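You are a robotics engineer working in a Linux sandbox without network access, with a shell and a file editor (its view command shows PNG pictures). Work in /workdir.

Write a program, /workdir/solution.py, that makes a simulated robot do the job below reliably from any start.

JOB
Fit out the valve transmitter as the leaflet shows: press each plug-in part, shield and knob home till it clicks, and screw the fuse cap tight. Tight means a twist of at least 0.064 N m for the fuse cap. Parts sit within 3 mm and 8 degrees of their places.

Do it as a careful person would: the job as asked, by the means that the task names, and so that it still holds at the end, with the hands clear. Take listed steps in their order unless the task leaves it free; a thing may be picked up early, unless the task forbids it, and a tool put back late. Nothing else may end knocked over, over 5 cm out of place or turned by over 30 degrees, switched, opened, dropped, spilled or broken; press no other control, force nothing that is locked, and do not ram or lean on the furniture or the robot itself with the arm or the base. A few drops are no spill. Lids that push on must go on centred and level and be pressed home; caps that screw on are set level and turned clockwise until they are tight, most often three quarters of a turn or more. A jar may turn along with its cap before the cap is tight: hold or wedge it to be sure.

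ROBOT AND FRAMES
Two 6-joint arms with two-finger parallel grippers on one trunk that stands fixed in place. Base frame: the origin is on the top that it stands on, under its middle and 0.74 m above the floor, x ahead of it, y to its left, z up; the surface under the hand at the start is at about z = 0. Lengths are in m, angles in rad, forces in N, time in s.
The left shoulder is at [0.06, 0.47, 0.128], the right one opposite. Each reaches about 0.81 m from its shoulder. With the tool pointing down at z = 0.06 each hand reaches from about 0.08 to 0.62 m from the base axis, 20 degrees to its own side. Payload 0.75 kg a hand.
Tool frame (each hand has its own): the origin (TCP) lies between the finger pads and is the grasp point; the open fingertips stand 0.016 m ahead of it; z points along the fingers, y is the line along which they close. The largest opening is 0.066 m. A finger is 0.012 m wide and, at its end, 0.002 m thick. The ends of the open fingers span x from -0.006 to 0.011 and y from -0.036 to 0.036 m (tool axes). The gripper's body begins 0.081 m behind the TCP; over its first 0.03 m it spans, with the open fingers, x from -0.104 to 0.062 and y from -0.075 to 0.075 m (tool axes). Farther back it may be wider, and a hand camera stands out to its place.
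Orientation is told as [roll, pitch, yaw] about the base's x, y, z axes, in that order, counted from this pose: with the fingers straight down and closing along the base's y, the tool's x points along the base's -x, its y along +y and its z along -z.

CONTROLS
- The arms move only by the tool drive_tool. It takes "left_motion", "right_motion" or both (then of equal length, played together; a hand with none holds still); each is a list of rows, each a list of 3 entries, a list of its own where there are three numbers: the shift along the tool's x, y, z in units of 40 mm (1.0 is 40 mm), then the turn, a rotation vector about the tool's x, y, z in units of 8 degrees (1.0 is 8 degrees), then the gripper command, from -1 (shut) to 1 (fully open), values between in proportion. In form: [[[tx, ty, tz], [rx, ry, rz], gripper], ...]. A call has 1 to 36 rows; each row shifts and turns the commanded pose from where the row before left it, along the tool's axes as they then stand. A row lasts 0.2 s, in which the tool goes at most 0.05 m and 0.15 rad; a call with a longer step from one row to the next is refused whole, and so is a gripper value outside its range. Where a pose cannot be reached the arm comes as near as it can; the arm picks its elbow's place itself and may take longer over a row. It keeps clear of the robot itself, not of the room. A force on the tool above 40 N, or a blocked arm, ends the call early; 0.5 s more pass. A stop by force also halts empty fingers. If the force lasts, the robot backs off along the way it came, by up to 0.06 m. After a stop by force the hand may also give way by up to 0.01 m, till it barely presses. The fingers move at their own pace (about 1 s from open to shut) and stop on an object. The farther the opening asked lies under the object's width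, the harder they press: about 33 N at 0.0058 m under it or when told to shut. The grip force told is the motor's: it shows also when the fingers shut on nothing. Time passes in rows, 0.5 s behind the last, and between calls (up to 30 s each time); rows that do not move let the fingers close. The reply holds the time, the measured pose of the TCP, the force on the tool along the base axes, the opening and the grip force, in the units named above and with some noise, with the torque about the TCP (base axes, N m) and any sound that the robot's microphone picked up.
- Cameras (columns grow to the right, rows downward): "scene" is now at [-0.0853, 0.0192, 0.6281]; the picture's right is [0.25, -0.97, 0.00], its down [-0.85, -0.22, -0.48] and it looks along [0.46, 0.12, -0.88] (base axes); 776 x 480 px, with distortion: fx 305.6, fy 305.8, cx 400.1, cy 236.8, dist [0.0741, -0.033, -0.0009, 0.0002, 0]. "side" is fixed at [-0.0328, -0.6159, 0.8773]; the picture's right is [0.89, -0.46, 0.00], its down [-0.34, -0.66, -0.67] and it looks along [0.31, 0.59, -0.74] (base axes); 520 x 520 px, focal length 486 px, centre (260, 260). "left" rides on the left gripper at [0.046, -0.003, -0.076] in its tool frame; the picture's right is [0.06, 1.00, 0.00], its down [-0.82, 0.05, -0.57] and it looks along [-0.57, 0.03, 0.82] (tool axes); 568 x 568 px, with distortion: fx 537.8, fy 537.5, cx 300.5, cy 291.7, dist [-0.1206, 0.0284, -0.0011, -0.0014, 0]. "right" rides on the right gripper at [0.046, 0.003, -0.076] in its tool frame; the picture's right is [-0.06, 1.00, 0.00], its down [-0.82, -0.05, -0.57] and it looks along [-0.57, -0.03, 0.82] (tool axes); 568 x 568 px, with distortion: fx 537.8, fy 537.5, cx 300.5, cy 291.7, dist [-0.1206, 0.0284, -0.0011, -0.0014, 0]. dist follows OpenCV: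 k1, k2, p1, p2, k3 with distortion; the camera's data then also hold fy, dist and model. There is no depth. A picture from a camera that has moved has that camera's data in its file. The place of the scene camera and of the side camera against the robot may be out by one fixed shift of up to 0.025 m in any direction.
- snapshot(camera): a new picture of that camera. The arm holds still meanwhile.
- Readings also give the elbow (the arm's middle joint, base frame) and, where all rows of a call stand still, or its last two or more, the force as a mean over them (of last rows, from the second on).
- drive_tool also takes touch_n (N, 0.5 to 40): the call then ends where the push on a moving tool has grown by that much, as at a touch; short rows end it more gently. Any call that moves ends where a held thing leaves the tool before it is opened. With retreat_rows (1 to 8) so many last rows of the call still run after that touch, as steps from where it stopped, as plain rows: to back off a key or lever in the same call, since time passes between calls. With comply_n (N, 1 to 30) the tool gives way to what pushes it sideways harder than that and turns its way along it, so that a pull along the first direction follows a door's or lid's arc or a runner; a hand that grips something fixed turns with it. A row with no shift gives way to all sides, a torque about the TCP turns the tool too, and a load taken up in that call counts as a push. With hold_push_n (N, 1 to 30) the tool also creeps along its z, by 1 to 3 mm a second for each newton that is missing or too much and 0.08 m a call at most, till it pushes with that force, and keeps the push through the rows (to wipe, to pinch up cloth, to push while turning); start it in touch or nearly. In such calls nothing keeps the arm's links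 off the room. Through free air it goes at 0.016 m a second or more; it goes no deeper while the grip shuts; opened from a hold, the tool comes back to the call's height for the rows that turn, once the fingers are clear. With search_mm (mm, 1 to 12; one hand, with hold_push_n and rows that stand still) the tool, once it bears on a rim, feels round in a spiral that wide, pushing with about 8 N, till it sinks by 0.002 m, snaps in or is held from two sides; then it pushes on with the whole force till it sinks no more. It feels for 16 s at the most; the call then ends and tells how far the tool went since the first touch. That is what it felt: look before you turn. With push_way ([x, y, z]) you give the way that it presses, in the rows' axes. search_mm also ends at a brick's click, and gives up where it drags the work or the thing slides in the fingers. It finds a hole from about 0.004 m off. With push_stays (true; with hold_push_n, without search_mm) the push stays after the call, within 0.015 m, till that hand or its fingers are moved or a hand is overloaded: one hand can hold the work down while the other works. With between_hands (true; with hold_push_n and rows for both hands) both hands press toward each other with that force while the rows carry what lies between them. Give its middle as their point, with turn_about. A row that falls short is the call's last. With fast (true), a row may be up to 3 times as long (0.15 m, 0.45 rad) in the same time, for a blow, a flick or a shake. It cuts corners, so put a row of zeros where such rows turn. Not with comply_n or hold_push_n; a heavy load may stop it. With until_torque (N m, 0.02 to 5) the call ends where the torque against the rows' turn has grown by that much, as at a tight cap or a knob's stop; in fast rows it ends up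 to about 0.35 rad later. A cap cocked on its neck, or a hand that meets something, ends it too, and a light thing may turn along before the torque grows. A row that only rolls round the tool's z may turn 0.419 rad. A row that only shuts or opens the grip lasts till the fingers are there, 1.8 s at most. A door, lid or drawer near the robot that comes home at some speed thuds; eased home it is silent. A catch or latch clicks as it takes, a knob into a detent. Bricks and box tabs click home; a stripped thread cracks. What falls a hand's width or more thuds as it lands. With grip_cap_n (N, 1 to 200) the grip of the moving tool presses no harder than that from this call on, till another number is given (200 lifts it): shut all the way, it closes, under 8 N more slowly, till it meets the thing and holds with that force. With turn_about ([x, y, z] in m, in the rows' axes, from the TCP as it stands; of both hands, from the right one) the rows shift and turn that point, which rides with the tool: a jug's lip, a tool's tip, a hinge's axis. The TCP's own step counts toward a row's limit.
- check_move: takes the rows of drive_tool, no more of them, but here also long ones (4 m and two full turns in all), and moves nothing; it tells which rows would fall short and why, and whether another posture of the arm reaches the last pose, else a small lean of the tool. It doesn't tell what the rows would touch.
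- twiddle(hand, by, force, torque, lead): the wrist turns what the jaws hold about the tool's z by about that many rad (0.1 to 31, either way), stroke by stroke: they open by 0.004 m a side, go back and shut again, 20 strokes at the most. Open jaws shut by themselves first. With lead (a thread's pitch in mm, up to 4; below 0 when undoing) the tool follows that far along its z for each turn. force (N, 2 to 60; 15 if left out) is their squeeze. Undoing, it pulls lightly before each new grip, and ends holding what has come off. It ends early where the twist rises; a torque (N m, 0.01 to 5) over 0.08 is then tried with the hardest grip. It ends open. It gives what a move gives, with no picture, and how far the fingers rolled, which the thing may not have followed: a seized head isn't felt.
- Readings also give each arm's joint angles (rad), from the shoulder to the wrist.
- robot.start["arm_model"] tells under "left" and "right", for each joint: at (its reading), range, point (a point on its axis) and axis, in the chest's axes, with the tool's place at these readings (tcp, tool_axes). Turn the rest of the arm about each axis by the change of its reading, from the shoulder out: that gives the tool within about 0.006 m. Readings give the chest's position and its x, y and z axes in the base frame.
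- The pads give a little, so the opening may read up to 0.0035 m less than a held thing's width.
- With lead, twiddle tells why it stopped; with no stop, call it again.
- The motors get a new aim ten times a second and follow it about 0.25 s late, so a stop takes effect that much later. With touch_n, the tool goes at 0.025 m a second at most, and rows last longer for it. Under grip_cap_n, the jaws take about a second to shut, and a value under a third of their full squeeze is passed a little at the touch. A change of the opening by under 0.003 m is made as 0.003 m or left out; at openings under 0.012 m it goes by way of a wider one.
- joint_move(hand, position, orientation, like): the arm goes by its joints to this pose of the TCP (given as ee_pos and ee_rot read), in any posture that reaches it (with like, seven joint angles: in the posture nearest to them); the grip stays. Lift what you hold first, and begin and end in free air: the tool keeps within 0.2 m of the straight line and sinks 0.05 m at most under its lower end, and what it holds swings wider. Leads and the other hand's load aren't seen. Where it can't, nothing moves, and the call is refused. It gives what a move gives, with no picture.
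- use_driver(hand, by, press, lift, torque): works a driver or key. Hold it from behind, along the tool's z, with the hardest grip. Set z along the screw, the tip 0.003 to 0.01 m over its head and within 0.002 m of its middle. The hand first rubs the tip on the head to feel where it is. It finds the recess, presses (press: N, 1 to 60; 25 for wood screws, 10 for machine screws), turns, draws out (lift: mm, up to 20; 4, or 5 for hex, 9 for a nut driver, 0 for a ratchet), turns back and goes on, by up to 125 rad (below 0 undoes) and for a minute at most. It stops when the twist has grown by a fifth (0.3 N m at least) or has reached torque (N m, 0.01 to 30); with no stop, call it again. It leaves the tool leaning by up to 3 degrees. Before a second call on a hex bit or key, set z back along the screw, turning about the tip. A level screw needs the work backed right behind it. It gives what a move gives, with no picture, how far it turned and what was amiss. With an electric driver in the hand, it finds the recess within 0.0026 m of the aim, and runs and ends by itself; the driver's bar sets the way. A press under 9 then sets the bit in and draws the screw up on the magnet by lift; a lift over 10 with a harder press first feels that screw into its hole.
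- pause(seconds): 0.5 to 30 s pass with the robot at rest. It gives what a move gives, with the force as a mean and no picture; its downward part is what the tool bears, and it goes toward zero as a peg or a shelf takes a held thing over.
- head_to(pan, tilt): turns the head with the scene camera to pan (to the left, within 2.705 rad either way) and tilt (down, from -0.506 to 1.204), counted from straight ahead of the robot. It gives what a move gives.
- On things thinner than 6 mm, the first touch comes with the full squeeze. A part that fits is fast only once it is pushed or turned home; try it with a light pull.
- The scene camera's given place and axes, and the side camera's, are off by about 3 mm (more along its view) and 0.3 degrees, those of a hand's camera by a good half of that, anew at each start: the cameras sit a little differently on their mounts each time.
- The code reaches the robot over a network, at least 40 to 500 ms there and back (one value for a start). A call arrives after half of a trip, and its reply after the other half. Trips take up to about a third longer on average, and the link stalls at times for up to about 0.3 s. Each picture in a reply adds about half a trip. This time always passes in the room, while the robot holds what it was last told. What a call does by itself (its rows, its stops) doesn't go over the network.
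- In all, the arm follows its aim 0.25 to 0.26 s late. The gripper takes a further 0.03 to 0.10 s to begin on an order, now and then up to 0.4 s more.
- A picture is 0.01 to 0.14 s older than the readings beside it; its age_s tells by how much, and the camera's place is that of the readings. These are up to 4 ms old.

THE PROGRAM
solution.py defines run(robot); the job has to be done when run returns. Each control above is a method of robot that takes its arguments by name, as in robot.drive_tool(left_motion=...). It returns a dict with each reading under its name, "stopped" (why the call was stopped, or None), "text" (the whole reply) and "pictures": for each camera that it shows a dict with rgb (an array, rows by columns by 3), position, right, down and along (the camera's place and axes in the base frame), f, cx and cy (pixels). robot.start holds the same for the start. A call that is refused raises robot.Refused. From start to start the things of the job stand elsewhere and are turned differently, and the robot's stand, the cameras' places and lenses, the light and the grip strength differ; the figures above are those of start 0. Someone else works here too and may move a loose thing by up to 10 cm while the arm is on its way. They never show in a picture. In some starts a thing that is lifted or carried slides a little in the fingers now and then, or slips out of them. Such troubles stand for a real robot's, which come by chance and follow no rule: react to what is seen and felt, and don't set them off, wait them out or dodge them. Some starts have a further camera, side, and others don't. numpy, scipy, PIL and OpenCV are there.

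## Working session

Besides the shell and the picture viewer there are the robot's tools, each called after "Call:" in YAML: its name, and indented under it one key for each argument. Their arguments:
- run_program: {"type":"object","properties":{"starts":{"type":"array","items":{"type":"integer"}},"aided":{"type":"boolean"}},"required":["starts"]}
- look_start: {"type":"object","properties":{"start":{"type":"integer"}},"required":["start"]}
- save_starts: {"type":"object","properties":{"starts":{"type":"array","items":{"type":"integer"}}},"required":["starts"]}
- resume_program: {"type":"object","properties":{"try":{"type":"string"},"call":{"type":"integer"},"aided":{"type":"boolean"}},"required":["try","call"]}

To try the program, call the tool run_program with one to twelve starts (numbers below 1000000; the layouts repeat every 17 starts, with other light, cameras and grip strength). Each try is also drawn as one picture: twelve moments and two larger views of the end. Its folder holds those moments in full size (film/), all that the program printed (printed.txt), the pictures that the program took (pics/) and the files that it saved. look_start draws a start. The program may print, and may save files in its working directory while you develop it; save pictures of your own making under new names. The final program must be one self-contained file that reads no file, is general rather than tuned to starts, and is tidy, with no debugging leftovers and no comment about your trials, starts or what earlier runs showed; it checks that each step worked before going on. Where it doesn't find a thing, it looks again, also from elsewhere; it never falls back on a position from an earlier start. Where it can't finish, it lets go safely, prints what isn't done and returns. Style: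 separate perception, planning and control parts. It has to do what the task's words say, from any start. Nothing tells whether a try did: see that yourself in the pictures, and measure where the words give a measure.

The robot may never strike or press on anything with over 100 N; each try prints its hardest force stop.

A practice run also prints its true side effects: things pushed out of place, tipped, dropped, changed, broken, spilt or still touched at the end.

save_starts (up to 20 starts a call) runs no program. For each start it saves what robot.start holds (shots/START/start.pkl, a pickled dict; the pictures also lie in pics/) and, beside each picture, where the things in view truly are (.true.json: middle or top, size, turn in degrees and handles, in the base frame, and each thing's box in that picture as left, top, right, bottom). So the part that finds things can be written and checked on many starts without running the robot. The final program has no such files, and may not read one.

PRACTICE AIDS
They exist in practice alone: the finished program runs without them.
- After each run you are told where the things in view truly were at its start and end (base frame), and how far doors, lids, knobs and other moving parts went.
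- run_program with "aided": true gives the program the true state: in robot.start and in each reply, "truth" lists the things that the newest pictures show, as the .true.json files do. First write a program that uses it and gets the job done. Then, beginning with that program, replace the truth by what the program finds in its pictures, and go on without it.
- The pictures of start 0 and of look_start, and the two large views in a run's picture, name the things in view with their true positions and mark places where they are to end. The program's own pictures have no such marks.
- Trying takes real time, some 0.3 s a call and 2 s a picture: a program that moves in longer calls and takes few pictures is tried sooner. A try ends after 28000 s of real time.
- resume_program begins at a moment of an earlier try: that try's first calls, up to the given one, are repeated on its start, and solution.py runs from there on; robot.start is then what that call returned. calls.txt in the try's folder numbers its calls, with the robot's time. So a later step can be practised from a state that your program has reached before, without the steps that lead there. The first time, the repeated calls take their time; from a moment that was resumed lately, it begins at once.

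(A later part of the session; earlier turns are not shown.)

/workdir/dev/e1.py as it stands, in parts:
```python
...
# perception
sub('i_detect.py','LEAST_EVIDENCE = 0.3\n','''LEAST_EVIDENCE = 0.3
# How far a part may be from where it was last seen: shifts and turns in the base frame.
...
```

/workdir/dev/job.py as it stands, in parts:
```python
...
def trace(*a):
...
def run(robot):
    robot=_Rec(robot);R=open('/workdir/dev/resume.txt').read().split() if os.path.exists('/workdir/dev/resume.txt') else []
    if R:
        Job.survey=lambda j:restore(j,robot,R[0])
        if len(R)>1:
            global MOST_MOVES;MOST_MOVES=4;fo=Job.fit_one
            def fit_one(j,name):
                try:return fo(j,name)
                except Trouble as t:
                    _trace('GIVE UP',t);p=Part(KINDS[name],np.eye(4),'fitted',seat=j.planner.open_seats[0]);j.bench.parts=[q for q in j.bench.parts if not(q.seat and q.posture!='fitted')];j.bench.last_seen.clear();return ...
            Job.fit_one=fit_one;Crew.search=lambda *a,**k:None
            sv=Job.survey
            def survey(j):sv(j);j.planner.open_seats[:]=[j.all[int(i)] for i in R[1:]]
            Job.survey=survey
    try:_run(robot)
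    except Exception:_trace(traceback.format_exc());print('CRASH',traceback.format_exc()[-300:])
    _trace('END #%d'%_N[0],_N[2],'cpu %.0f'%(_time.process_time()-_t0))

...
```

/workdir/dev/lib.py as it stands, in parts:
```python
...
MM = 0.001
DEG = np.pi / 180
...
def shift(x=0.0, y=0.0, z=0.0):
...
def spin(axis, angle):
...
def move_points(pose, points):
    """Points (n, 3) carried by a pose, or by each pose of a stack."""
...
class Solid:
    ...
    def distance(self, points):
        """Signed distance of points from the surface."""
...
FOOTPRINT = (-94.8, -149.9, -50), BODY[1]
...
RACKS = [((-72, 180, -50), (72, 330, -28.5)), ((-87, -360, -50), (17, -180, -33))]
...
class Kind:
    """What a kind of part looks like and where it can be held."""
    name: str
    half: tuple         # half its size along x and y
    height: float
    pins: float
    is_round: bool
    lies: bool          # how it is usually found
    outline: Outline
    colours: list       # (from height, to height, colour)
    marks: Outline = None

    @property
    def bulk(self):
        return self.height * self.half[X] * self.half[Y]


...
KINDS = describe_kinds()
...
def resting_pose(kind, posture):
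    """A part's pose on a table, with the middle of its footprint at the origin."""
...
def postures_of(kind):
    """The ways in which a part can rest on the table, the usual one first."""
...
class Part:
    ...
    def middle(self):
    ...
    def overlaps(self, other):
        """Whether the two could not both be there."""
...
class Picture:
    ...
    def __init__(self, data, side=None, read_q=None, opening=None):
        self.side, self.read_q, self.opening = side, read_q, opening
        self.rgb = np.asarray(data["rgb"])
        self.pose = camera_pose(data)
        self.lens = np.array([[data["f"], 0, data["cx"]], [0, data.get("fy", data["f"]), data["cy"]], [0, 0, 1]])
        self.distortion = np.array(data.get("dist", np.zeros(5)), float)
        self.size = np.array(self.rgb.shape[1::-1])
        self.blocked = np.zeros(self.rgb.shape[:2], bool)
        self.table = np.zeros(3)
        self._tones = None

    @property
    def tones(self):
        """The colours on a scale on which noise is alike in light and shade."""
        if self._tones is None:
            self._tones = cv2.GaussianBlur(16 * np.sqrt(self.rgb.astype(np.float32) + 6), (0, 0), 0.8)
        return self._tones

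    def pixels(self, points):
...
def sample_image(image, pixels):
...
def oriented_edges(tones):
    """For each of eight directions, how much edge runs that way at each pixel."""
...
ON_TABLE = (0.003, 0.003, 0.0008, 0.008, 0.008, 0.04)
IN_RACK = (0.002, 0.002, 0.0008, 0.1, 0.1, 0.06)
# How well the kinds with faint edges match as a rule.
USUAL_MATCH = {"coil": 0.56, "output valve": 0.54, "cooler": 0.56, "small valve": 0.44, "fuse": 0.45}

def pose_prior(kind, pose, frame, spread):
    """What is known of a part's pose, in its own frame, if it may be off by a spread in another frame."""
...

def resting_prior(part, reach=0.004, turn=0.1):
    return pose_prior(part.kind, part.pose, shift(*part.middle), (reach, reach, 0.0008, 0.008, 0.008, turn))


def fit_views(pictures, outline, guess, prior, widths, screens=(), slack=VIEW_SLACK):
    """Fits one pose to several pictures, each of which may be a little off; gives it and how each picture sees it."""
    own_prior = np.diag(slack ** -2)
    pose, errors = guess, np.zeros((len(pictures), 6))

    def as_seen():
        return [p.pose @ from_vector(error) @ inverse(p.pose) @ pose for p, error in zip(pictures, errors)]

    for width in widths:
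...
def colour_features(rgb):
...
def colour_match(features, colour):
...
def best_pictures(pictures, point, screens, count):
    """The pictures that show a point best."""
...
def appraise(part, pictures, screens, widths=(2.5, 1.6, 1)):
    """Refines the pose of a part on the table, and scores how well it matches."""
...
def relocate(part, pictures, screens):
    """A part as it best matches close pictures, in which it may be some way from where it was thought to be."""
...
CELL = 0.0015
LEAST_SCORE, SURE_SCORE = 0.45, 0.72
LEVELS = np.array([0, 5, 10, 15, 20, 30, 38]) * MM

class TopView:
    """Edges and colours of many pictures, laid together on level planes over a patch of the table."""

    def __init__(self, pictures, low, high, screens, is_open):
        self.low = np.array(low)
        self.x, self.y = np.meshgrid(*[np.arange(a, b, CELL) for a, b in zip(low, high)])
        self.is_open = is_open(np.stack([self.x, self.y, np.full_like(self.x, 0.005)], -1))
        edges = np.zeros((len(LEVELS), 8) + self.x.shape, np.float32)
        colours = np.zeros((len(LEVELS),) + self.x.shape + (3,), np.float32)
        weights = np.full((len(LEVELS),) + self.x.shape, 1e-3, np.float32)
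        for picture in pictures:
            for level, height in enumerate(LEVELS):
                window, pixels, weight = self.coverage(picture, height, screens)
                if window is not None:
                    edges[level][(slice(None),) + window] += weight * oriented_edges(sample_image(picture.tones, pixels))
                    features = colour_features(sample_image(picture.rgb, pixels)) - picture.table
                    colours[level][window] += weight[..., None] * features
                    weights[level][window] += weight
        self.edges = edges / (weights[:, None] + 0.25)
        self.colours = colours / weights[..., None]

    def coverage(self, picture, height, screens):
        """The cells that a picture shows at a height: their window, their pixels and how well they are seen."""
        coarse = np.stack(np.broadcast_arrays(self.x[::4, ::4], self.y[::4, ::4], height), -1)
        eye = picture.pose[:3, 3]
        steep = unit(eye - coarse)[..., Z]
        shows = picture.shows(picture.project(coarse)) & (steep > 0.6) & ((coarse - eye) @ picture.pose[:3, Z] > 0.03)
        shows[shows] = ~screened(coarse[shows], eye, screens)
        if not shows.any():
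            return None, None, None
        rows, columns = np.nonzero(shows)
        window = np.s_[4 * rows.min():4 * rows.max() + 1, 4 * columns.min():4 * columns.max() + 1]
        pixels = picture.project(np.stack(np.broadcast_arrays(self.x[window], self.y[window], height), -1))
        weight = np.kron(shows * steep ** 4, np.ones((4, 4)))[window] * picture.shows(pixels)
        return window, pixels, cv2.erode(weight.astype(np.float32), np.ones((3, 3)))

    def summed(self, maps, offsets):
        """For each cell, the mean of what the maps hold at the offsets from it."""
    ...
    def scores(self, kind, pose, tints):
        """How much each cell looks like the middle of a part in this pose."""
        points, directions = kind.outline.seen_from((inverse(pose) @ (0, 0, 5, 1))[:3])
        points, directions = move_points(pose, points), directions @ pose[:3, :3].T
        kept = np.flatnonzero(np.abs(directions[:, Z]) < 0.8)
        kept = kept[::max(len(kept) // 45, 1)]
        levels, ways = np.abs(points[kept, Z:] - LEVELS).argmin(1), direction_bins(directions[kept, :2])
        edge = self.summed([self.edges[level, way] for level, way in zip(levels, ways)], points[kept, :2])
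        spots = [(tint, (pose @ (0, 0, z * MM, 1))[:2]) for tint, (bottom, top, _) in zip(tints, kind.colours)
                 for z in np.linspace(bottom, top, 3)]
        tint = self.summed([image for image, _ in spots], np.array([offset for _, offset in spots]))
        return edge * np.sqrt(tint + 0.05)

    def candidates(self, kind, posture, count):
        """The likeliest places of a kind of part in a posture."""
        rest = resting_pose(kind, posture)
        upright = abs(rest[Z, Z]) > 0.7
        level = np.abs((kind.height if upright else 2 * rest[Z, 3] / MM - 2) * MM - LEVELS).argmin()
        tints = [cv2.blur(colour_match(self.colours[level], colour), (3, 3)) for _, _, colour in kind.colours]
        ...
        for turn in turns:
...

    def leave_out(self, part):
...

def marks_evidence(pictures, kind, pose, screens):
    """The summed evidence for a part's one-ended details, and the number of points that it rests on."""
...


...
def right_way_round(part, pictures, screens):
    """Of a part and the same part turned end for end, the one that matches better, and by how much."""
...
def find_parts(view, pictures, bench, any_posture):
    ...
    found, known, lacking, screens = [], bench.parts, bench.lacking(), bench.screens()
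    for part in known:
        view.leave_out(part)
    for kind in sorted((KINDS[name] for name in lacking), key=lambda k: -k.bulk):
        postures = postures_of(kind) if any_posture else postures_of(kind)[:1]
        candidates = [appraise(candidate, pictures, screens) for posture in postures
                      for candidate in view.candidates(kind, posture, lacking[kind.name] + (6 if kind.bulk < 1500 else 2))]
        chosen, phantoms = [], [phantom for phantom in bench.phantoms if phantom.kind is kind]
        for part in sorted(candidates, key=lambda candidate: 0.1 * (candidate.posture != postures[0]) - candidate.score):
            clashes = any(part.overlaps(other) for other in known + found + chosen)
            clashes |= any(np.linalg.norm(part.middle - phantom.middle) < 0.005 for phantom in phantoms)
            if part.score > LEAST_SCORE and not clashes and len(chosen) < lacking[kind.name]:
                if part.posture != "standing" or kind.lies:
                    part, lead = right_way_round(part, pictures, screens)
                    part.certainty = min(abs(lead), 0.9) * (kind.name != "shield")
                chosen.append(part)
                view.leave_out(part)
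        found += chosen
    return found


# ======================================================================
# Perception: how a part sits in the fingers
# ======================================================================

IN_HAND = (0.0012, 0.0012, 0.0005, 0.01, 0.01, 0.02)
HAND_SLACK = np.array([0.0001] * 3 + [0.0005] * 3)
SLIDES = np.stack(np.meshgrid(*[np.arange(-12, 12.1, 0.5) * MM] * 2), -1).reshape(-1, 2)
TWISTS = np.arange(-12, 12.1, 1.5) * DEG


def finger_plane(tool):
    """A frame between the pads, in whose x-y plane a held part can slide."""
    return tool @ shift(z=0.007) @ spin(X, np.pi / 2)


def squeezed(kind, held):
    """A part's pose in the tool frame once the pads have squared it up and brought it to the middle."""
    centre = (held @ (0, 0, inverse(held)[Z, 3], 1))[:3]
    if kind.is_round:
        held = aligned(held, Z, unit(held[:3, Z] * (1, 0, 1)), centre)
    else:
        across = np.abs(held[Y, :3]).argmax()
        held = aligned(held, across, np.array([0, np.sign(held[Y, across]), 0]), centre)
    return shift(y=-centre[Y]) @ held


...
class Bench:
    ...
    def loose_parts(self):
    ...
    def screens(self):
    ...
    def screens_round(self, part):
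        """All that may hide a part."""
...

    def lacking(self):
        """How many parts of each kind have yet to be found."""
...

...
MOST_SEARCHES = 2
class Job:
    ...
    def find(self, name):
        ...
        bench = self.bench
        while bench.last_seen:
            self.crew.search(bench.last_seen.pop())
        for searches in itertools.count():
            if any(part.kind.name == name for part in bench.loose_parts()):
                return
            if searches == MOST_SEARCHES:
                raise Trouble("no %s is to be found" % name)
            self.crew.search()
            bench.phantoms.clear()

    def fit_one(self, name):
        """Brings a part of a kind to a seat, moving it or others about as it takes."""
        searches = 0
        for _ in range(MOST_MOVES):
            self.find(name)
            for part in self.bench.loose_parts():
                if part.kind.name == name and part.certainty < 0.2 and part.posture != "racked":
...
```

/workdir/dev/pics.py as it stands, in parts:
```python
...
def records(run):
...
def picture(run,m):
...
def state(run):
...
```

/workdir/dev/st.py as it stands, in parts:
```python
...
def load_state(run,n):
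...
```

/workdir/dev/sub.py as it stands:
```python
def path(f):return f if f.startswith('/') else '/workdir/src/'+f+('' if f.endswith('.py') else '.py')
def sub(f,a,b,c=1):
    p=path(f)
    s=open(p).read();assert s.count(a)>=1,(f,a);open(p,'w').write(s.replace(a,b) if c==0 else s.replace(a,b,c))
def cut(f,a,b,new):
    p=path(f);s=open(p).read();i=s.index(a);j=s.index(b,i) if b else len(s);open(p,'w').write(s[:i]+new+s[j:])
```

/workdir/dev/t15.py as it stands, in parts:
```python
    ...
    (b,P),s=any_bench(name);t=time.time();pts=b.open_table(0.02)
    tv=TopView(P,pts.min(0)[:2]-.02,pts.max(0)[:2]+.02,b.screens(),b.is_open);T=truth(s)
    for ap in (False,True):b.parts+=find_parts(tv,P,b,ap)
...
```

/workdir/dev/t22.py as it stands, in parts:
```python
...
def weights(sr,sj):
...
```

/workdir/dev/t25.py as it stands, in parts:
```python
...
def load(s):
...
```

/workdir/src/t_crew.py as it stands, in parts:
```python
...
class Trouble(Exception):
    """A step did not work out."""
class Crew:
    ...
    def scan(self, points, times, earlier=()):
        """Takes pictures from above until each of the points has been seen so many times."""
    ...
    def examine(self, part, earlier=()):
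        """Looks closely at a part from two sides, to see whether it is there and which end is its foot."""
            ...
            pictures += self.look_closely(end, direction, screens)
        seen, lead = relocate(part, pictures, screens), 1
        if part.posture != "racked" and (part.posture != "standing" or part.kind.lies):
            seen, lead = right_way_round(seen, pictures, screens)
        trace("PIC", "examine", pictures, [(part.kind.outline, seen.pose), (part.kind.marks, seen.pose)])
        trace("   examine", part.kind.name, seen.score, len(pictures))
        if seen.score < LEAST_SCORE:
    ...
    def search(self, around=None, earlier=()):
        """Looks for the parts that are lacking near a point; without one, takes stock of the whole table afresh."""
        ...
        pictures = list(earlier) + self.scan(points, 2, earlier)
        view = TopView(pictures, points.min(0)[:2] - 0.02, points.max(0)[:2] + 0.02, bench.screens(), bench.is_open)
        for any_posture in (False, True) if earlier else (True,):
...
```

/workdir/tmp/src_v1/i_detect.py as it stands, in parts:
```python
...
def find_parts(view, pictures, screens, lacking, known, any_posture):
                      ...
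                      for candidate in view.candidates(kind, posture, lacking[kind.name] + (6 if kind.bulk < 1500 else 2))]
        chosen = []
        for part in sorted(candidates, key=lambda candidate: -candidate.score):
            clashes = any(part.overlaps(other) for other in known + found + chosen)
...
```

```bash
cd /workdir/dev && export OMP_NUM_THREADS=1 OPENBLAS_NUM_THREADS=1; cat > e6.py <<'EOF'
from sub import *
sub('f_vision','''        self._tones = None

    @property
''','''
    @property
    @functools.lru_cache(8)
''')
sub('f_vision','''        if self._tones is None:
            self._tones = cv2.GaussianBlur(16 * np.sqrt(self.rgb.astype(np.float32) + 6), (0, 0), 0.8)
        return self._tones
''','''        return cv2.GaussianBlur(16 * np.sqrt(self.rgb.astype(np.float32) + 6), (0, 0), 0.8)
''')
sub('i_detect','''        self.edges = edges / (weights[:, None] + 0.25)
        self.colours = colours / weights[..., None]
''','''        edges /= weights[:, None] + 0.25
        colours /= weights[..., None]
        self.edges, self.colours = edges, colours
''')
EOF
python e6.py; cd ..; python dev/build.py dev/job.py; sed -i "s/_trace('END #%d'%_N\[0\],_N\[2\],/_trace('END #%d'%_N[0],_N[2],'rss',__import__('resource').getrusage(0).ru_maxrss\/\/1024,/" dev/job.py; cd dev; python t59.py | head -5
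cd ..; awk '/STEP 0/{f=1} /STEP 1 /{f=0} f' runs/039_start30/out.txt | grep -v "settle\|travel\|sink" | sed 's/  */ /g' | cut -c1-130 | head -60
```

```text
import 91 91 1
pictures 160 161 4
topview 359 349 17
found 19 374 334 38
[1.01, 0.92, 1.0, 1.18, 1.18, 1.11, 1.09, 1.09, 1.23, 0.99, 0.93, 1.21, 1.16, 1.13, 0.91, 1.07, 0.96, 1.0, 1.05]
STEP 0 coil #111 clicks 0
MOVE #111 t=297.6 coil lying [325.9 365.6 15.3] left tau -55 [-6. 0. 54.] -> fitted [ 401.6 -122.1 57. ] cost 12.269 47.0 47.0 cpu
 track [52.1 52.2 50.3 52.9] [array([ 0.3, 0.3, -0.2]), array([ 0.2, 0.3, -0.2]), array([ 0.3, 0.7, -1.5]), array([0.2, 0.3, 0. ])
 before grasp 0.521 0.797 [ 0.3 -0.2 -0.2 3.7 1.2 -0. ]
 TRUE pre #114 [ 3.4 -2.3 0. ] (90, -9.0) 90.267
 way round coil 0.272 0.783 0.775
 STOPPED out of reach
 STOPPED out of reach
 STOPPED out of reach
 STOPPED out of reach
TROUBLE the fingers do not get down to the coil
MOVE #125 t=330.9 coil lying [326.2 365.9 15.3] left tau 50 [ 8. 0. 54.] -> fitted [ 401.6 -122.1 57. ] cost 12.587 47.0 47.0 cpu 
 track [64.2 64. 57.6 64.3] [array([ 0.8, -0.4, 0.4]), array([ 1.1, -0.5, 0.3]), array([ 2.2, -0.4, -0.4]), array([ 1.1, -0.4, 0.5
 before grasp 0.642 1.011 [ 0.6 -0. -0.9 5.9 6. -0. ]
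 TRUE pre #128 [ 2.5 -1.9 -1. ] (90, -9.0) 89.933
 way round coil 0.118 1.006 0.956
 shut 28.1 31.0 [-1.1 0.5 -0.9] [-1. 0.1 -0.4]
 in hand 0.55 [ 0.1 -0.4 0.6 -3. 10.7 0. ]
 in hand 0.504 [ 0.8 -0.4 0.6 -1.6 1.3 0. ]
 TRUE ref #137 [ 4.1 -2.3 -0.9] (90, 166.0) 89.358
 slide 0.0 [0. 0.] 0.43 0.43 0.43 down [0.6 0.8]
 in hand 0.681 [ 0.2 -0. 1.5 1.3 -4.1 0. ]
 TRUE held #139 [ 5.4 -1.9 -1.5] (90, -31.0) 89.521
 slide 3.0 [ 0. -6.5] 0.165 0.016 0.165 down [-0.8 0.6]
 in hand 0.35 [-0.3 -0. -0.9 -5. -9.3 0. ]
 ADAPT [ 0.4 0.1 7.2 -7.6 59.7 -2.5]
 slide 0.0 [0. 0.] 0.174 0.174 0.231 down [-0.8 0.6]
 in hand 0.32 [ 1. 0.1 -0. -0.1 -18.7 0. ]
 chassis [-0.1 0.1] 0.796 64
 hover [-0.3 0.2 13.9 1. -1. 0.8]
 OUTCOME astray [ 401.6 -122.1 57. ]
 slide 0.0 [ 3.5 -8. ] 0.057 -0.014 0.067 down [0.6 0.8]
 in hand 0.054 [ 0.1 -0.1 -0.1 0.2 1.1 0. ]
 ADAPT [-3.5 -0. 8. -0. -0. 0. ]
 slide 0.0 [0. 0.] 0.251 0.251 0.251 down [0.6 0.8]
 in hand 0.059 [ 0.1 0. -0.4 -0.4 -2. -0. ]
 slide -1.5 [5.5 6.5] 0.075 -0.009 0.078 down [0.6 0.8]
 in hand 0.071 [-0.4 -0.1 -0.1 2.6 -2.9 0. ]
 ADAPT [ -5.1 -0. -6.6 0. -26.2 0. ]
 slide 0.0 [0. 0.] 0.333 0.333 0.333 down [0.6 0.8]
 in hand 0.075 [-0.3 -0.2 0.3 2.7 2.2 0. ]
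 let go
TROUBLE the coil does not go in
 track [27.7 38.9 39.2 35.2] [array([ 4.2, -1.5, 1. ]), array([ -1. , -10.7, 2.3]), array([ -1.1, -10.5, 3.7]), array([ -0.6, -10.
 track [16.9 27.2 25.1 25. ] [array([ 1.8, -2.5, 0.1]), array([ 3.4, -5. , -0.7]), array([ 3.8, -0.9, 5.1]), array([ 6.2, -2.3, -3
 way round coil 0.022 0.472 0.429
 examine coil 0.472 2
MOVE #179 t=489.2 coil lying [393.3 462. 16.2] left tau -60 [-7. 0. 54.] -> fitted [ 401.6 -122.1 57. ] cost 10.914 47.0 47.0 cpu 
 track [18.7 30.5 29.8 27.8] [array([-0.5, -0. , 1.8]), array([-1.9, -4.2, -0.7]), array([-2.5, -5.9, -1.7]), array([ 3.9, 10. , 4
 before grasp 0.305 0.423 [ 1. 0.6 4.6 12.5 -0.3 -0. ]
 TRUE pre #181 [-10. -26.9 -0.2] (90, 151.0) 90.418
 way round coil 0.033 0.425 0.363
 track [31. 34.4 33.1 31.8] [array([-1.7, 3.1, 0.9]), array([-6.8, -7.6, 4.3]), array([-6.4, -7.7, 5.3]), array([-6.5, -9.5, 3.3])
 track [30.7 27.2 26.8 26.7] [array([ 0.5, 0.9, -0.3]), array([-5.3, -9.7, -0.8]), array([-5.8, -9.9, -3.2]), array([-5.4, -9.5, 0
 way round coil -0.015 0.552 0.515
 examine coil 0.515 2
MOVE #185 t=511.8 coil lying [391.7 459.2 15.9] left tau 60 [10. 0. 54.] -> fitted [ 401.6 -122.1 57. ] cost 14.744 47.0 47.0 cpu 
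 track [27.8 39.5 38.8 36. ] [array([ 0.7, 0.8, -2.3]), array([ -6.6, -11.2, -0.1]), array([ -6.2, -11.3, 2.4]), array([ -7.2, -11
 before grasp 0.395 0.347 [ -1.3 -0.3 -13. -1.5 3.3 -0. ]
 TRUE pre #187 [ -0.5 -10.9 0.3] (90, 151.0) 89.626Traceback (most recent call last):
  File "/workdir/dev/t59.py", line 11, in <module>
    p=next(p for p in b.parts if p.kind.name==n);s=next(s for s in pl.open_seats if s.kind==n);pl.route(p,s,pl.resting_places(p));m(n)
                                                                                                                                  ~^^^
  File "/workdir/dev/t59.py", line 4, in m
             ~~~~~^^^^^^^^^^^^^^^^^^^^^^^^^^^^^^^^^^^^^^^^^^^^^^^^^^^^^^^^^^^^^^^^^^^^^^^^^^^^^^^^^^^^^^^^^^^^^^^^^^^^^^^^^^^^^^^^^^^^^^^^^^^^^^^^^^^^^^^
BrokenPipeError: [Errno 32] Broken pipe
Exception ignored on flushing sys.stdout:
BrokenPipeError: [Errno 32] Broken pipe
```

```bash
cd /workdir; sed -n 113,125p runs/039_start30/calls.txt | cut -c1-220; awk '/STEP 0/{f=1} /STEP 1 /{f=0} f' runs/039_start41/out.txt | grep -v "settle\|travel\|sink\|track\|way round" | sed 's/  */ /g' | cut -c1-130 | head -30; awk '/STEP 4/{f=1} /STEP 5 /{f=0} f' runs/039_start56/out.txt | grep -v "settle\|travel\|track\|way round\|^ \[" | sed 's/  */ /g' | cut -c1-110 | tail -62
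```

```text
113 311.4 s drive_tool
114 312.0 s snapshot
115 317.7 s drive_tool
116 318.9 s joint_move
117 320.2 s drive_tool
118 321.3 s joint_move
119 322.6 s drive_tool
120 323.9 s joint_move
121 325.1 s drive_tool
122 326.3 s joint_move
123 327.5 s drive_tool
124 328.7 s joint_move
125 330.9 s drive_tool
STEP 0 coil #114 clicks 0
MOVE #114 t=302.2 coil lying [132.5 263.7 14.1] left tau -60 [-7. 0. 54.] -> fitted [ 400.8 -123.1 57. ] cost 10.866 47.0 47.0 cpu
 before grasp 0.465 0.776 [-0.2 -0.4 0.3 -2.6 0.9 -0. ]
 TRUE pre #117 [ 1.7 -2. 0.7] (90, -173.0) 90.72
 shut 28.6 31.0 [-0. 1.1 -0.4] [ 0. 1.2 -0.3]
 in hand 0.401 [ 0.5 -0.1 -0.3 -2.6 2.6 0. ]
 in hand 0.393 [ 0.5 -0.1 -0.2 -2.5 2.7 0. ]
 TRUE ref #126 [ 2. -2.2 1.2] (90, 100.0) 90.867
 STOPPED stopped in row 8 (left hand): the held thing left the tool; the commanded pose is now the measured one
TROUBLE the coil has slipped out of the fingers
search [0.2 0.3 0.1] 5 {} [('output valve', 'lying', 0.97), ('output valve', 'lying', 0.89), ('shield', 'lying', 1.23), ('shield',
MOVE #142 t=361.6 coil lying [150.5 261.6 14. ] left tau -60 [-7. 0. 54.] -> fitted [ 400.8 -123.1 57. ] cost 10.815 47.0 47.0 cpu
 before grasp 0.479 0.811 [-0.5 0.1 0.2 4.7 2. 0. ]
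 TRUE pre #144 [ 1.8 -2.1 0.6] (90, -82.0) 89.937
 shut 28.4 31.0 [0.4 0.4 0.5] [0.5 0.3 0.6]
 in hand 0.376 [-0. -0.3 -0. -3.1 6.5 -0. ]
 in hand 0.374 [-0.1 -0.3 0. -3.1 6.9 -0. ]
 TRUE ref #152 [ 1.8 -2.1 0.7] (90, -88.0) 90.307
 STOPPED stopped in row 8 (left hand): the held thing left the tool; the commanded pose is now the measured one
TROUBLE the coil has slipped out of the fingers
search [0.2 0.3 0.1] 5 {} [('output valve', 'lying', 0.97), ('output valve', 'lying', 0.89), ('shield', 'lying', 1.23), ('shield',
MOVE #168 t=424.9 coil lying [162.8 264.1 14.8] left tau -60 [-7. 0. 54.] -> fitted [ 400.8 -123.1 57. ] cost 10.824 47.0 47.0 cpu
 before grasp 0.499 0.788 [ 0.1 -0.1 0.1 -6. 0.4 0. ]
 TRUE pre #170 [ 1.6 -1.7 0.3] (90, -81.0) 90.501
 shut 28.3 31.0 [ 0.9 -0.4 1. ] [ 0.8 -0.5 1. ]
 in hand 0.374 [0.4 0.4 0.2 2.9 6. 0. ]
 in hand 0.374 [0.4 0.4 0.1 2.9 5.7 0. ]
 TRUE ref #178 [ 1.5 -1.3 0.8] (90, -82.0) 90.843
 slide 0.0 [0. 0.] 0.449 0.449 0.449 down [-0.5 0.9]
 in hand 0.396 [ 0.6 0. -0. 3. 3. -0. ]
 TRUE pre #289 [ 1. 0.4 -1. ] (0, 164.0) 0.67
 shut 24.3 25.8 [-0. 0.2 -0.2] [-0.1 0.2 -0.1]
 in hand 0.477 [ 1. 0.1 -0. 1.4 7.2 -0. ]
 in hand 0.506 [-1.9 0. -0.1 0.6 -3.4 0. ]
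 TRUE ref #298 [ 0.3 1.3 -0.9] (0, 163.0) 0.875
 slide 0.0 [0. 0.] 0.43 0.43 0.43 down [0.9 0.5]
 in hand 0.561 [-0.6 -0.1 0. -0.2 0.7 -0. ]
 TRUE held #301 [-0.5 1.6 -1.4] (1, 163.0) 0.875
 slide 0.0 [0. 0.] 0.299 0.299 0.299 down [0.9 0.5]
 in hand 0.686 [-0.7 -0.2 0.1 -1.5 -2.4 -0. ]
 TRUE held #303 [ 1.1 -2.9 -0.6] (1, -92.0) 0.107
 ADAPT [-1.7 0.2 3.1 -0.2 7. 1.1]
 slide 0.0 [0. 0.] 0.463 0.463 0.463 down [0.9 0.5]
 in hand 0.681 [-0.5 -0. 0.1 0.3 -3.2 -0. ]
 TRUE held #305 [ 1.1 -3.1 -2.1] (1, -92.0) 0.185
 chassis [-0. -0.] 0.0 0
 hover [ 0.4 0.5 13.4 3.8 -2.4 -4.1]
 sink 0 [ 1.2 0.4 10.5 -2.3 -9.5 4.6] [ 2. -1.3 2.1]
 sink 0 [ 1.6 0.6 10.2 -1.3 -9.6 8.3] [-2.4 1. 1.1]
 OUTCOME blocked [352.2 57.5 144.5]
 slide -1.5 [0. 0.] 0.388 0.303 0.388 down [0.9 0.5]
 in hand 0.683 [-0.3 -0.2 -0. -3.7 7.7 -0. ]
 TRUE held #315 [ 1.6 -3.9 -1.2] (3, -92.0) 2.119
 chassis [-0. -0.] 0.0 0
 hover [-0.1 0.1 12.2 3.1 2.5 1. ]
 sink 0 [ 0.5 1.3 10.2 6.6 -4.3 5.1] [ 1.5 -1.5 0.9]
 sink 0 [ 1.1 1.4 10.2 7.1 -10.5 4.9] [0.5 0.2 2.3]
 OUTCOME blocked [352.2 57.5 144.5]
 slide 0.0 [0. 0.] 0.463 0.463 0.463 down [0.9 0.5]
 in hand 0.67 [-0.1 -0.1 -0. -1.8 6.5 0. ]
 TRUE held #323 [ 1.4 -4.1 -1. ] (1, -92.0) 0.347
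 chassis [-0. -0.] 0.0 0
 hover [ 0.6 0.1 13.9 1.7 -1.3 -2.5]
 sink 0 [ 1.4 2. 10.5 1. -8.3 3.7] [ 5.1 -2.7 3.1]
 sink 0 [ 1.9 1.6 10.4 0.8 -15.3 7.7] [-1.7 0.9 1.6]
 OUTCOME blocked [352.2 57.5 144.5]
 slide -1.5 [0. 0.5] 0.46 0.359 0.46 down [0.9 0.5]
 in hand 0.653 [-0.5 -0.1 0.2 -0.8 3.6 -0. ]
 TRUE held #331 [ 1.3 -4.6 -1.5] (2, -93.0) 1.828
 chassis [-0. -0.] 0.0 0
 hover [ 0.1 0.1 12. -5. -1.1 0.8]
 sink 0 [ 1.5 0.7 10. -1.2 -15. 5.8] [ 1.8 -1.4 3.6]
 sink 0 [ 1.8 0.4 9.9 0.2 -15.3 5.5] [ 1.5 -1.4 3.1]
 OUTCOME blocked [352.2 57.5 144.5]
 slide 0.0 [0. 0.] 0.411 0.411 0.434 down [0.9 0.4]
 in hand 0.516 [-0.3 -0. 0.2 -1.4 1.6 0. ]
 TRUE held #340 [ 1.4 -4.3 -1.4] (1, -93.0) 0.217
 chassis [-0. -0.] 0.0 0
 hover [-0.5 -0.8 12.2 -1.9 3.9 -0.3]
 sink 0 [ 0.6 0.3 10.3 1.2 -8.9 4.9] [0.3 0.5 2.8]
 sink 0 [ 0.9 0.3 10.3 4.2 -13.6 4.2] [-0.6 0.7 1.8]
 OUTCOME blocked [352.2 57.5 144.5]
 slide 0.0 [0. 0.] 0.55 0.55 0.55 down [0.9 0.4]
 in hand 0.536 [-0.2 -0. 0.1 -0.6 -0.5 -0. ]
 TRUE held #348 [ 1. -4.7 -1.4] (1, -93.0) 0.201
 chassis [-0. -0.] 0.0 0
 hover [ 0. -0. 12.1 -3.8 1.4 2.2]
 sink 0 [ 0.2 -0. 8. -4.9 -5.5 3.6] [-0.1 2.6 2.5]
 sink 0 [-0.1 -0.3 4.8 2.4 2.3 1.5] [-0.1 1.2 -1. ]
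 OUTCOME home [352.2 57.5 144.5]
 let go
 seated cooler 1.0 [-0.5 0.1 0.6 12.9 4.8 0. ]
```

```bash
cd /workdir/dev && export OMP_NUM_THREADS=1 OPENBLAS_NUM_THREADS=1; cat > t60.py <<'EOF'
from st import *
import lib,glob,re
lib.trace=lambda *a:None
NAMES={'coil':'tank coil','cooler':'anode cooler','fuse':'cartridge fuse','relay':'antenna relay','shield':'valve shield'}
def groups(run):
    R=[r for r in pics.records(run) if r[1]=='examine'];G=[]
    for r in R:
        if G and np.allclose(G[-1][0][2][0],r[2][0]):G[-1].append(r)
        else:G.append([r])
    L=[l.split() for l in open(f'/workdir/runs/{run}/out.txt') if l.startswith('   examine') and l.split()[-1]!='0']
    return zip(G,L)
for run in sys.argv[1:]:
    for g,l in groups(run):
        score=float(l[-2]);name=' '.join(l[1:-2])
        if score>0.8:continue
        n=max((int(re.findall(r'state(\d+)',f)[0]) for f in glob.glob(f'/workdir/runs/{run}/state*.pkl') if pickle.load(open(f,'rb'))['call']<=g[0][0]['n']),default=0)
        b,pl,d=load_state(run,n);P=[pics.picture(run,r[0]) for r in g];k=KINDS[name];part=Part(k,g[0][2][0],'lying')
        b.parts=[p for p in b.parts if p.kind is not k];t=time.time()
        view=TopView(P,part.middle[:2]-0.07,part.middle[:2]+0.07,b.screens(),b.is_open)
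        for o in b.parts:view.leave_out(o)
        C=[appraise(c,P,b.screens_round(part)) for po in postures_of(k) for c in view.candidates(k,po,2)];c=max(C,key=lambda c:c.score)
        T=g[-1][4];T=(T['things'] if isinstance(T,dict) else T) or [];L=[np.array(t['centre']) for t in T if NAMES.get(name,name) in t['name']]
        e=lambda p:min([np.linalg.norm((x-p.middle)[:2])*1e3 for x in L],default=-1)
        print(run,g[0][0]['n'],name,score,'err %.0f'%e(part),'->',c.posture,round(c.score,2),'err %.0f'%e(c),'%.1fs'%(time.time()-t))
EOF
python t60.py 039_start30 039_start56 037_start26 035_start21 037_start48 037_start39 035_start31 037_start38
```

```text
039_start30 177 coil 0.472 err 30 -> lying 1.09 err 6 0.6s
039_start30 183 coil 0.515 err 27 -> lying 1.1 err 6 0.7s
039_start30 710 relay 0.03 err 101 -> lying 0.07 err 72 0.6s
039_start30 730 relay 0.785 err 2 -> lying 0.77 err 2 0.7s
039_start30 734 relay 0.784 err 2 -> lying 0.78 err 2 0.7s
039_start56 263 cooler 0.693 err 2 -> upside down 0.8 err 2 0.5s
039_start56 284 cooler 0.731 err 1 -> upside down 0.84 err 2 0.5s
039_start56 847 red crystal 0.776 err 3 -> lying 0.76 err 3 0.7s
039_start56 851 red crystal 0.464 err 3 -> lying 0.45 err 3 1.0s
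039_start56 931 yellow crystal 0.775 err 3 -> lying 0.77 err 3 0.8s
037_start26 546 shield 0.555 err 1 -> lying 0.24 err 15 0.6s
037_start26 550 shield 0.696 err 1 -> lying 0.22 err 15 0.8s
037_start26 640 relay 0.773 err 7 -> lying 0.75 err 7 0.7s
035_start21 254 cooler 0.799 err 2 -> upside down 0.85 err 2 0.7s
035_start21 404 small valve 0.03 err 22 -> lying 0.93 err 4 0.4s
035_start21 419 small valve 0.712 err 4 -> lying 1.19 err 3 0.7s
035_start21 466 shield 0.658 err 4 -> lying 1.26 err 1 1.2s
035_start21 922 red crystal 0.674 err 3 -> lying 0.67 err 3 0.7s
037_start39 258 cooler 0.676 err 2 -> upside down 0.71 err 2 0.6s
037_start38 902 yellow crystal 0.748 err 2 -> lying 0.75 err 2 0.8s
```

```bash
cd /workdir/dev && export OMP_NUM_THREADS=1 OPENBLAS_NUM_THREADS=1; cat ../src/d_chassis.py; sed -n 1,54p ../src/n_views.py
```

```text
# ======================================================================
# The transmitter, in mm: x to the back, y to the left, z up from its top
# ======================================================================

DECK_HEIGHT = 0.051
CHAMFER = 1.45
BODY = (-94.8, -149.9, -44.3), (94.8, 149.9, 0)
FOOTPRINT = (-94.8, -149.9, -50), BODY[1]
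TRANSFORMER = (29.7, 63, -2), (74.8, 136.6, 60)
TRANSFORMER_BELLS = (18.3, 72.8, 10), (86.3, 126.8, 50)
# x, y, outer radius, inner radius, height
COIL_SOCKET = (56, -114, 18.85, 15.35, 17)
OUTPUT_SOCKETS = [(56, y, 20.55, 16.7, 19) for y in (-48, 18)]
SMALL_SOCKETS = [(-6, y, 13.5, 10.85, 16) for y in (18, -40, -98)]
FUSE_HOLDER = (-12, 124, 8.9, 5.5, 21.9)
SHAFTS = [(-64, y, 3, 0, 15) for y in (-50, -112)]
ROUND_SOCKETS = [COIL_SOCKET, *OUTPUT_SOCKETS, *SMALL_SOCKETS, FUSE_HOLDER]
# x, y, inner half sizes along x and y, wall, height
RELAY_SOCKET = (-12, 72, 14.35, 14.35, 3.05, 12.8)
CRYSTAL_SOCKETS = {colour: (-62, y, 4.85, 9.85, 3.1, 10) for colour, y in (("red", 118), ("yellow", 68), ("blue", 18))}
SQUARE_SOCKETS = [RELAY_SOCKET, *CRYSTAL_SOCKETS.values()]


def chassis_outline():
    outline = Outline()
    outline.block(*BODY, 3, 8)
    outline.block(*TRANSFORMER, 4.7, 5.5)
    outline.box(*TRANSFORMER_BELLS)
    for x, y, outer, inner, height in ROUND_SOCKETS:
        for z, radius in ((height, outer), (height - CHAMFER, inner), (0, outer), (0, inner)):
            outline.circle(x, y, z, radius, int(1.7 * outer))
        outline.flank(x, y, (outer, 0), (outer, height), 3)
        outline.tube(x, y, 0, height - CHAMFER, inner, outer)
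        outline.tube(x, y, 0, height, inner + CHAMFER, outer)
    for x, y, half_x, half_y, wall, height in SQUARE_SOCKETS:
        for z, grown in ((height, wall), (height - CHAMFER, 0), (0, wall), (0, 0)):
            outline.rectangle(x, y, z, half_x + grown, half_y + grown)
        left, right, back, front = y + half_y + wall, y - half_y - wall, x + half_x + wall, x - half_x - wall
        for thickness, top in ((wall, height - CHAMFER), (wall - CHAMFER, height)):
            outline.box((front, right, 0), (front + thickness, left, top))
            outline.box((back - thickness, right, 0), (back, left, top))
            outline.box((front, right, 0), (back, right + thickness, top))
            outline.box((front, left - thickness, 0), (back, left, top))
    for x, y, radius, _, height in SHAFTS:
        outline.circle(x, y, height, radius, 8)
        outline.flank(x, y, (radius, 3), (radius, height), 3)
        outline.tube(x, y, 0, height, 0, radius)
    return outline


CHASSIS_OUTLINE = chassis_outline()

# What stands round the transmitter, in the same frame: corners of boxes.
RACKS = [((-72, 180, -50), (72, 330, -28.5)), ((-87, -360, -50), (17, -180, -33))]
# The racks' holes for each kind of part: x, y, height of the rim.
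RACK_FLOOR = -44.5
RACK_HOLES = {"coil": [(-36, 293, -28.5)], "output valve": [(36, 219, -28.5), (36, 293, -28.5)],
              "relay": [(-36, 219, -28.5)], "small valve": [(-5, y, -33) for y in (-215, -270, -325)],
              "fuse": [(-65, -342, -33)]}
RACK_HOLES |= {colour + " crystal": [(-65, y, -33) for y in (-204, -252, -300)] for colour in CRYSTAL_SOCKETS}
WALLS = [((-700, 610, -50), (700, 900, 900)), ((395, -900, -50), (700, 900, 900))]
TABLE = (-390, -600), (380, 600)
# The leaflet's frame lies at the middle of its lower edge, x up the sheet.
LEAFLET_SIZE = 300, 420
LEAFLET_LEAN = 60 * DEG


def box_solid(frame, corners):
    return Solid.box(frame, *np.transpose(corners) * MM)


def chassis_solids(chassis):
    boxes = [FOOTPRINT, TRANSFORMER, TRANSFORMER_BELLS, *RACKS, *WALLS]
    boxes += [((x - half_x - wall, y - half_y - wall, 0), (x + half_x + wall, y + half_y + wall, height))
              for x, y, half_x, half_y, wall, height in SQUARE_SOCKETS]
    posts = [Solid.post(chassis @ shift(x * MM, y * MM), outer * MM, 0, height * MM)
             for x, y, outer, _, height in ROUND_SOCKETS + SHAFTS]
    return [box_solid(chassis, corners) for corners in boxes] + posts


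def leaflet_solid(leaflet, margin=4):
    length, width = LEAFLET_SIZE
    return box_solid(leaflet, ((-10, -width / 2 - margin, -170), (length + margin, width / 2 + margin, margin)))


def screen_outline(boxes):
    outline = Outline()
    for corners in boxes:
        outline.box(*corners)
    return outline


def leaflet_outline():
    length, width = LEAFLET_SIZE
    outline = screen_outline([((1, 1 - width / 2, -170), (length - 1, width / 2 - 1, -1))])
    outline.rectangle(length / 2, 0, 0, length / 2, width / 2, 6)
    return outline


LEAFLET_OUTLINE = leaflet_outline()
BULK_OUTLINE = screen_outline([FOOTPRINT, TRANSFORMER, TRANSFORMER_BELLS, *RACKS])


# ======================================================================
# Planning: where to look from
# ======================================================================

def camera_ring(target, distances, tilts, bearings=12, rolls=12):
    """Camera poses that look at a target from above and from all round."""
    grid = np.meshgrid(distances, np.array(tilts) * DEG, np.arange(bearings) * 2 * np.pi / bearings,
                       np.arange(rolls) * 2 * np.pi / rolls)
    distance, tilt, bearing, roll = (column.ravel() for column in grid)
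    cameras = shift(*target) @ spin(Z, bearing) @ spin(Y, tilt) @ shift(z=distance) @ spin(X, np.pi) @ spin(Z, roll)
    return cameras[(tilt > 0) | (bearing == 0)]


def reachable_views(space, mount, cameras):
    """Those cameras that the arm can safely take up, and its postures for them."""
    q = space.kinematics.joints(cameras @ inverse(mount))
    usable = space.joint_room(q) > 0.04
    usable[usable] = space.clearance(q[usable], FULL_OPENING) > 0.015
    return cameras[usable], q[usable]


def nearest_first(start, postures):
    """The postures in an order that makes for a short tour."""
    left, tour = list(postures), []
    while left:
        start = left.pop(int(np.argmin([joint_distance(start, q) for q in left])))
        tour.append(start)
    return tour


def calibration_views(space, mount, chassis, count, taken):
    """Views of the chassis in postures that differ as much as may be."""
    rings = [camera_ring((chassis @ (0, y, 0, 1))[:3], (0.2, 0.26), (15, 35, 50)) for y in (-0.04, 0.04)]
    postures = reachable_views(space, mount, np.concatenate(rings))[1]
    chosen = list(taken)
    for _ in range(min(count, len(postures))):
        unlike = np.linalg.norm((postures[:, None] - chosen) * (2, 1, 1, 1, 1, 0.7), axis=2).min(1)
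        chosen.append(postures[unlike.argmax()])
    return chosen[len(taken):]


def in_sight(picture, cameras, points, screens):
    """For each camera pose, which points it would show well; the picture lends its lens and finger mask."""
    seen = move_points(inverse(cameras), points)
    pixels = picture.pixels(seen)
    shows = seen[..., Z] > 0.05
    for step in ((0, 0), (-22, 0), (22, 0), (0, 22), (0, -22)):
        shows &= picture.shows(pixels + step)
    eyes = cameras[:, :3, 3]
    shows &= unit(eyes[:, None] - points)[..., Z] > np.cos(42 * DEG)
    for row, eye in zip(shows, eyes):
        row[row] = ~screened(points[row], eye, screens, 6 * MM)
```

```bash
cd /workdir/dev && export OMP_NUM_THREADS=1 OPENBLAS_NUM_THREADS=1; cat > e7.py <<'EOF'
from sub import *
cut('i_detect','''class TopView:''','''    def coverage(''','''class TopView:
    """Edges and colours of many pictures, laid together on level planes over a patch of the table or of a fixture."""

    def __init__(self, pictures, low, high, screens, floor=0.0):
        self.x, self.y = np.meshgrid(*[np.arange(a, b, CELL) for a, b in zip(low[:2], high[:2])])
        self.floor, self.edges, self.colours = floor, [], []
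        for height in floor + LEVELS:
            edges, colours = np.zeros((8,) + self.x.shape, np.float32), np.zeros(self.x.shape + (3,), np.float32)
            weights = np.full(self.x.shape, 1e-3, np.float32)
            for picture in pictures:
                window, pixels, weight = self.coverage(picture, height, screens)
                if window is not None:
                    edges[(slice(None),) + window] += weight * oriented_edges(sample_image(picture.tones, pixels))
                    features = colour_features(sample_image(picture.rgb, pixels)) - picture.table
                    colours[window] += weight[..., None] * features
                    weights[window] += weight
            self.edges.append((255 * edges / (weights + 0.25)).round().astype(np.uint8))
            self.colours.append(colours / weights[..., None])

    def points(self, height):
        return np.stack(np.broadcast_arrays(self.x, self.y, height), -1)

''')
sub('i_detect','''        coarse = np.stack(np.broadcast_arrays(self.x[::4, ::4], self.y[::4, ::4], height), -1)
        eye = picture.pose[:3, 3]
''','''        coarse, eye = np.stack(np.broadcast_arrays(self.x[::4, ::4], self.y[::4, ::4], height), -1), picture.pose[:3, 3]
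''')
sub('i_detect','''self.summed([self.edges[level, way] for level, way in zip(levels, ways)], points[kept, :2])''','''self.summed([self.edges[level][way] for level, way in zip(levels, ways)], points[kept, :2]) / 255''')
cut('i_detect','''    def candidates(self''','''def marks_evidence''','''    def candidates(self, kind, posture, rest, is_open, count):
        """The likeliest of the open cells for a part that rests in a given pose, turned any way about the upright."""
        upright = abs(rest[Z, Z])
        top = (rest @ (0, 0, kind.height / 2 * MM, 1))[Z] + upright * kind.height / 2 * MM
        level = np.abs(top + (np.abs(rest[Z, :2]) @ np.subtract(kind.half, 2)) * MM - LEVELS).argmin()
        tints = [cv2.blur(colour_match(self.colours[level], colour), (3, 3)) for _, _, colour in kind.colours]
        turns = [0.0] if upright > 0.99 and kind.is_round else np.arange(0, 360, 6 if kind.height > 55 else 10) * DEG
        best, best_turn = np.zeros(self.x.shape, np.float32), np.zeros(self.x.shape)
        for turn in turns:
            scores = self.scores(kind, spin(Z, turn) @ rest, tints) * is_open
            best_turn[scores > best] = turn
            best = np.maximum(best, scores)
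        found = []
        for _ in range(count):
            cell = np.unravel_index(best.argmax(), best.shape)
            pose = shift(self.x[cell], self.y[cell], self.floor) @ spin(Z, best_turn[cell]) @ rest
            found.append(Part(kind, pose, posture, float(best[cell])))
            best[np.hypot(self.x - self.x[cell], self.y - self.y[cell]) < 0.012] = 0
        return found

    def clear_of(self, parts):
        """Which cells are not taken up by any of the parts."""
        clear = np.ones(self.x.shape, bool)
        for part in parts:
            clear &= part.solids()[0].distance(self.points(part.middle[Z])) > 0.003
        return clear


''')
sub('i_detect','''    for part in known:
        view.leave_out(part)
''','''    is_open = bench.is_open(view.points(0.005)) & view.clear_of(known)
''')
sub('i_detect','''        candidates = [appraise(candidate, pictures, screens) for posture in postures
                      for candidate in view.candidates(kind, posture, lacking[kind.name] + (6 if kind.bulk < 1500 else 2))]
''','''        count = lacking[kind.name] + (6 if kind.bulk < 1500 else 2)
        candidates = [appraise(candidate, pictures, screens) for posture in postures
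                      for candidate in view.candidates(kind, posture, resting_pose(kind, posture), is_open, count)]
''')
sub('i_detect','''            clashes = any(part.overlaps(other) for other in known + found + chosen)
            clashes |= any(np.linalg.norm(part.middle - phantom.middle) < 0.005 for phantom in phantoms)
            if part.score > LEAST_SCORE and not clashes and len(chosen) < lacking[kind.name]:
''','''            clashes = any(part.overlaps(other) for other in known + found + chosen) or bench.is_phantom(part)
            if part.score > LEAST_SCORE and not clashes and len(chosen) < lacking[kind.name]:
''')
sub('i_detect','''        chosen, phantoms = [], [phantom for phantom in bench.phantoms if phantom.kind is kind]
''','''        chosen = []
''')
sub('i_detect','''                chosen.append(part)
                view.leave_out(part)
        found += chosen
    return found
''','''                chosen.append(part)
        is_open &= view.clear_of(chosen)
        found += chosen
    return found


def find_near(part, pictures, bench):
    """The best match for a part in close pictures, anywhere on the table near where it was thought to be."""
    kind, view = part.kind, TopView(pictures, part.middle - 0.07, part.middle + 0.07, bench.screens())
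    is_open = bench.is_open(view.points(0.005)) & view.clear_of(other for other in bench.parts if other is not part)
    return max((appraise(candidate, pictures, bench.screens_round(part)) for posture in postures_of(kind)
                for candidate in view.candidates(kind, posture, resting_pose(kind, posture), is_open, 2)), key=lambda seen: seen.score)


def find_askew(kind, view, pictures, bench):
    """The best match for a part that has come to lie on a fixture, where it may lean any way; None if there is none."""
    screens, solids, candidates = bench.screens_round(None), bench.solids(), []
    rolls = [0] if kind.half[X] == kind.half[Y] else [0, np.pi / 2]
    for height in np.arange(4, 30, 5) * MM:
        points = view.points(view.floor + height)
        is_open = np.all([solid.distance(points) > 0.6 * min(kind.half) * MM for solid in solids], axis=0)
        for tilt, roll in itertools.product(np.arange(0, 181, 15) * DEG, rolls):
            rest = shift(z=height) @ spin(Y, tilt) @ spin(Z, roll) @ shift(z=-kind.height / 2 * MM)
            candidates += view.candidates(kind, "racked", rest, is_open, 2) if is_open.any() else []
    candidates = sorted(candidates, key=lambda candidate: -candidate.score)[:60]
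    seen = [appraise(candidate, pictures, screens, (3.5, 2.5, 1.6, 1)) for candidate in candidates]
    seen = [part for part in seen if not bench.is_phantom(part) and not any(part.overlaps(other) for other in bench.parts)]
    best = max(seen, key=lambda part: part.score, default=None)
    trace("   askew", kind.name, sorted(round(part.score, 2) for part in seen)[-5:])
    return right_way_round(best, pictures, screens)[0] if best and best.score > LEAST_SCORE else None
''')
cut('i_detect','''def resting_prior(''','''def fit_views''','''def resting_prior(part):
    spread = ASKEW if part.posture == "racked" else (0.004, 0.004, 0.0008, 0.008, 0.008, 0.1)
    return pose_prior(part.kind, part.pose, shift(*part.middle), spread)


''')
sub('i_detect','''IN_RACK = (0.002, 0.002, 0.0008, 0.1, 0.1, 0.06)
''','''IN_RACK = (0.002, 0.002, 0.0008, 0.1, 0.1, 0.06)
ASKEW = (0.003, 0.003, 0.003, 0.12, 0.12, 0.12)
''')
sub('k_bench','''    def lacking(self):''','''    def is_phantom(self, part):
        return any(other.kind is part.kind and np.linalg.norm(part.middle - other.middle) < 0.005 for other in self.phantoms)

    def lacking(self):''')
sub('t_crew','''        seen, lead = relocate(part, pictures, screens), 1
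''','''        seen, lead = relocate(part, pictures, screens), 1
        if seen.score < SURE_SCORE and part.posture != "racked":
            rival = find_near(part, pictures, self.bench)
            seen = rival if rival.score > seen.score + 0.15 else seen
''')
sub('t_crew','''TopView(pictures, points.min(0)[:2] - 0.02, points.max(0)[:2] + 0.02, bench.screens(), bench.is_open)''','''TopView(pictures, points.min(0) - 0.02, points.max(0) + 0.02, bench.screens())''')
open('/workdir/src/t_crew.py','a').write('''
    def search_fixtures(self, around=None):
        """Looks for the parts that are lacking on top of the racks and the chassis, near a point or all over."""
        bench = self.bench
        for low, high in RACKS + [FOOTPRINT]:
            grid = np.meshgrid(*[np.arange(a + 5, b, 15) for a, b in zip(low[:2], high[:2])], high[Z] + 8)
            points = move_points(bench.chassis, np.stack(grid, -1).reshape(-1, 3) * MM)
            if around is not None:
                points = points[np.linalg.norm((points - around)[:, :2], axis=1) < 0.08]
            if not len(points) or not bench.lacking():
                continue
            pictures = self.scan(points, 5)
            view = TopView(pictures, points.min(0) - 0.025, points.max(0) + 0.025, bench.screens_round(None), points[0, Z] - 0.008)
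            for name in bench.lacking():
                part = find_askew(KINDS[name], view, pictures, bench)
                if part:
                    trace("PIC", "askew", pictures, [(part.kind.outline, part.pose), (part.kind.marks, part.pose)])
                    bench.parts.append(part)
                    self.examine(part, best_pictures(pictures, part.middle, bench.screens_round(part), 2))
''')
cut('w_job','''        while bench.last_seen:''','''    def fit_one''','''        for searches in itertools.count():
            while bench.last_seen:
                point = bench.last_seen.pop()
                self.crew.search(point)
                self.crew.search_fixtures(point)
            if any(part.kind.name == name for part in bench.loose_parts()):
                return
            if searches == MOST_SEARCHES:
                raise Trouble("no %s is to be found" % name)
            self.crew.search()
            self.crew.search_fixtures()
            bench.phantoms.clear()

''')
EOF
python e7.py && cd .. && python dev/build.py dev/job.py && cd dev && sed -i 's/TopView(P,pts.min(0)\[:2\]-.02,pts.max(0)\[:2\]+.02,b.screens(),b.is_open)/TopView(P,pts.min(0)-.02,pts.max(0)+.02,b.screens())/' t15.py t59.py && python t59.py 2>/dev/null | head -5; grep -n "leave_out\|resting_prior" ../src/*.py | head
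```

```text
import 90 91 1
pictures 160 160 4
topview 304 282 21
found 19 328 305 44
[1.01, 0.92, 1.0, 1.18, 1.18, 1.11, 1.09, 1.09, 1.23, 0.99, 0.93, 1.21, 1.16, 1.13, 0.91, 1.07, 0.96, 1.0, 1.05]
../src/i_detect.py:23:def resting_prior(part):
../src/i_detect.py:135:    part.pose, seen = fit_views(pictures, part.kind.outline, part.pose, resting_prior(part), widths, screens)
```

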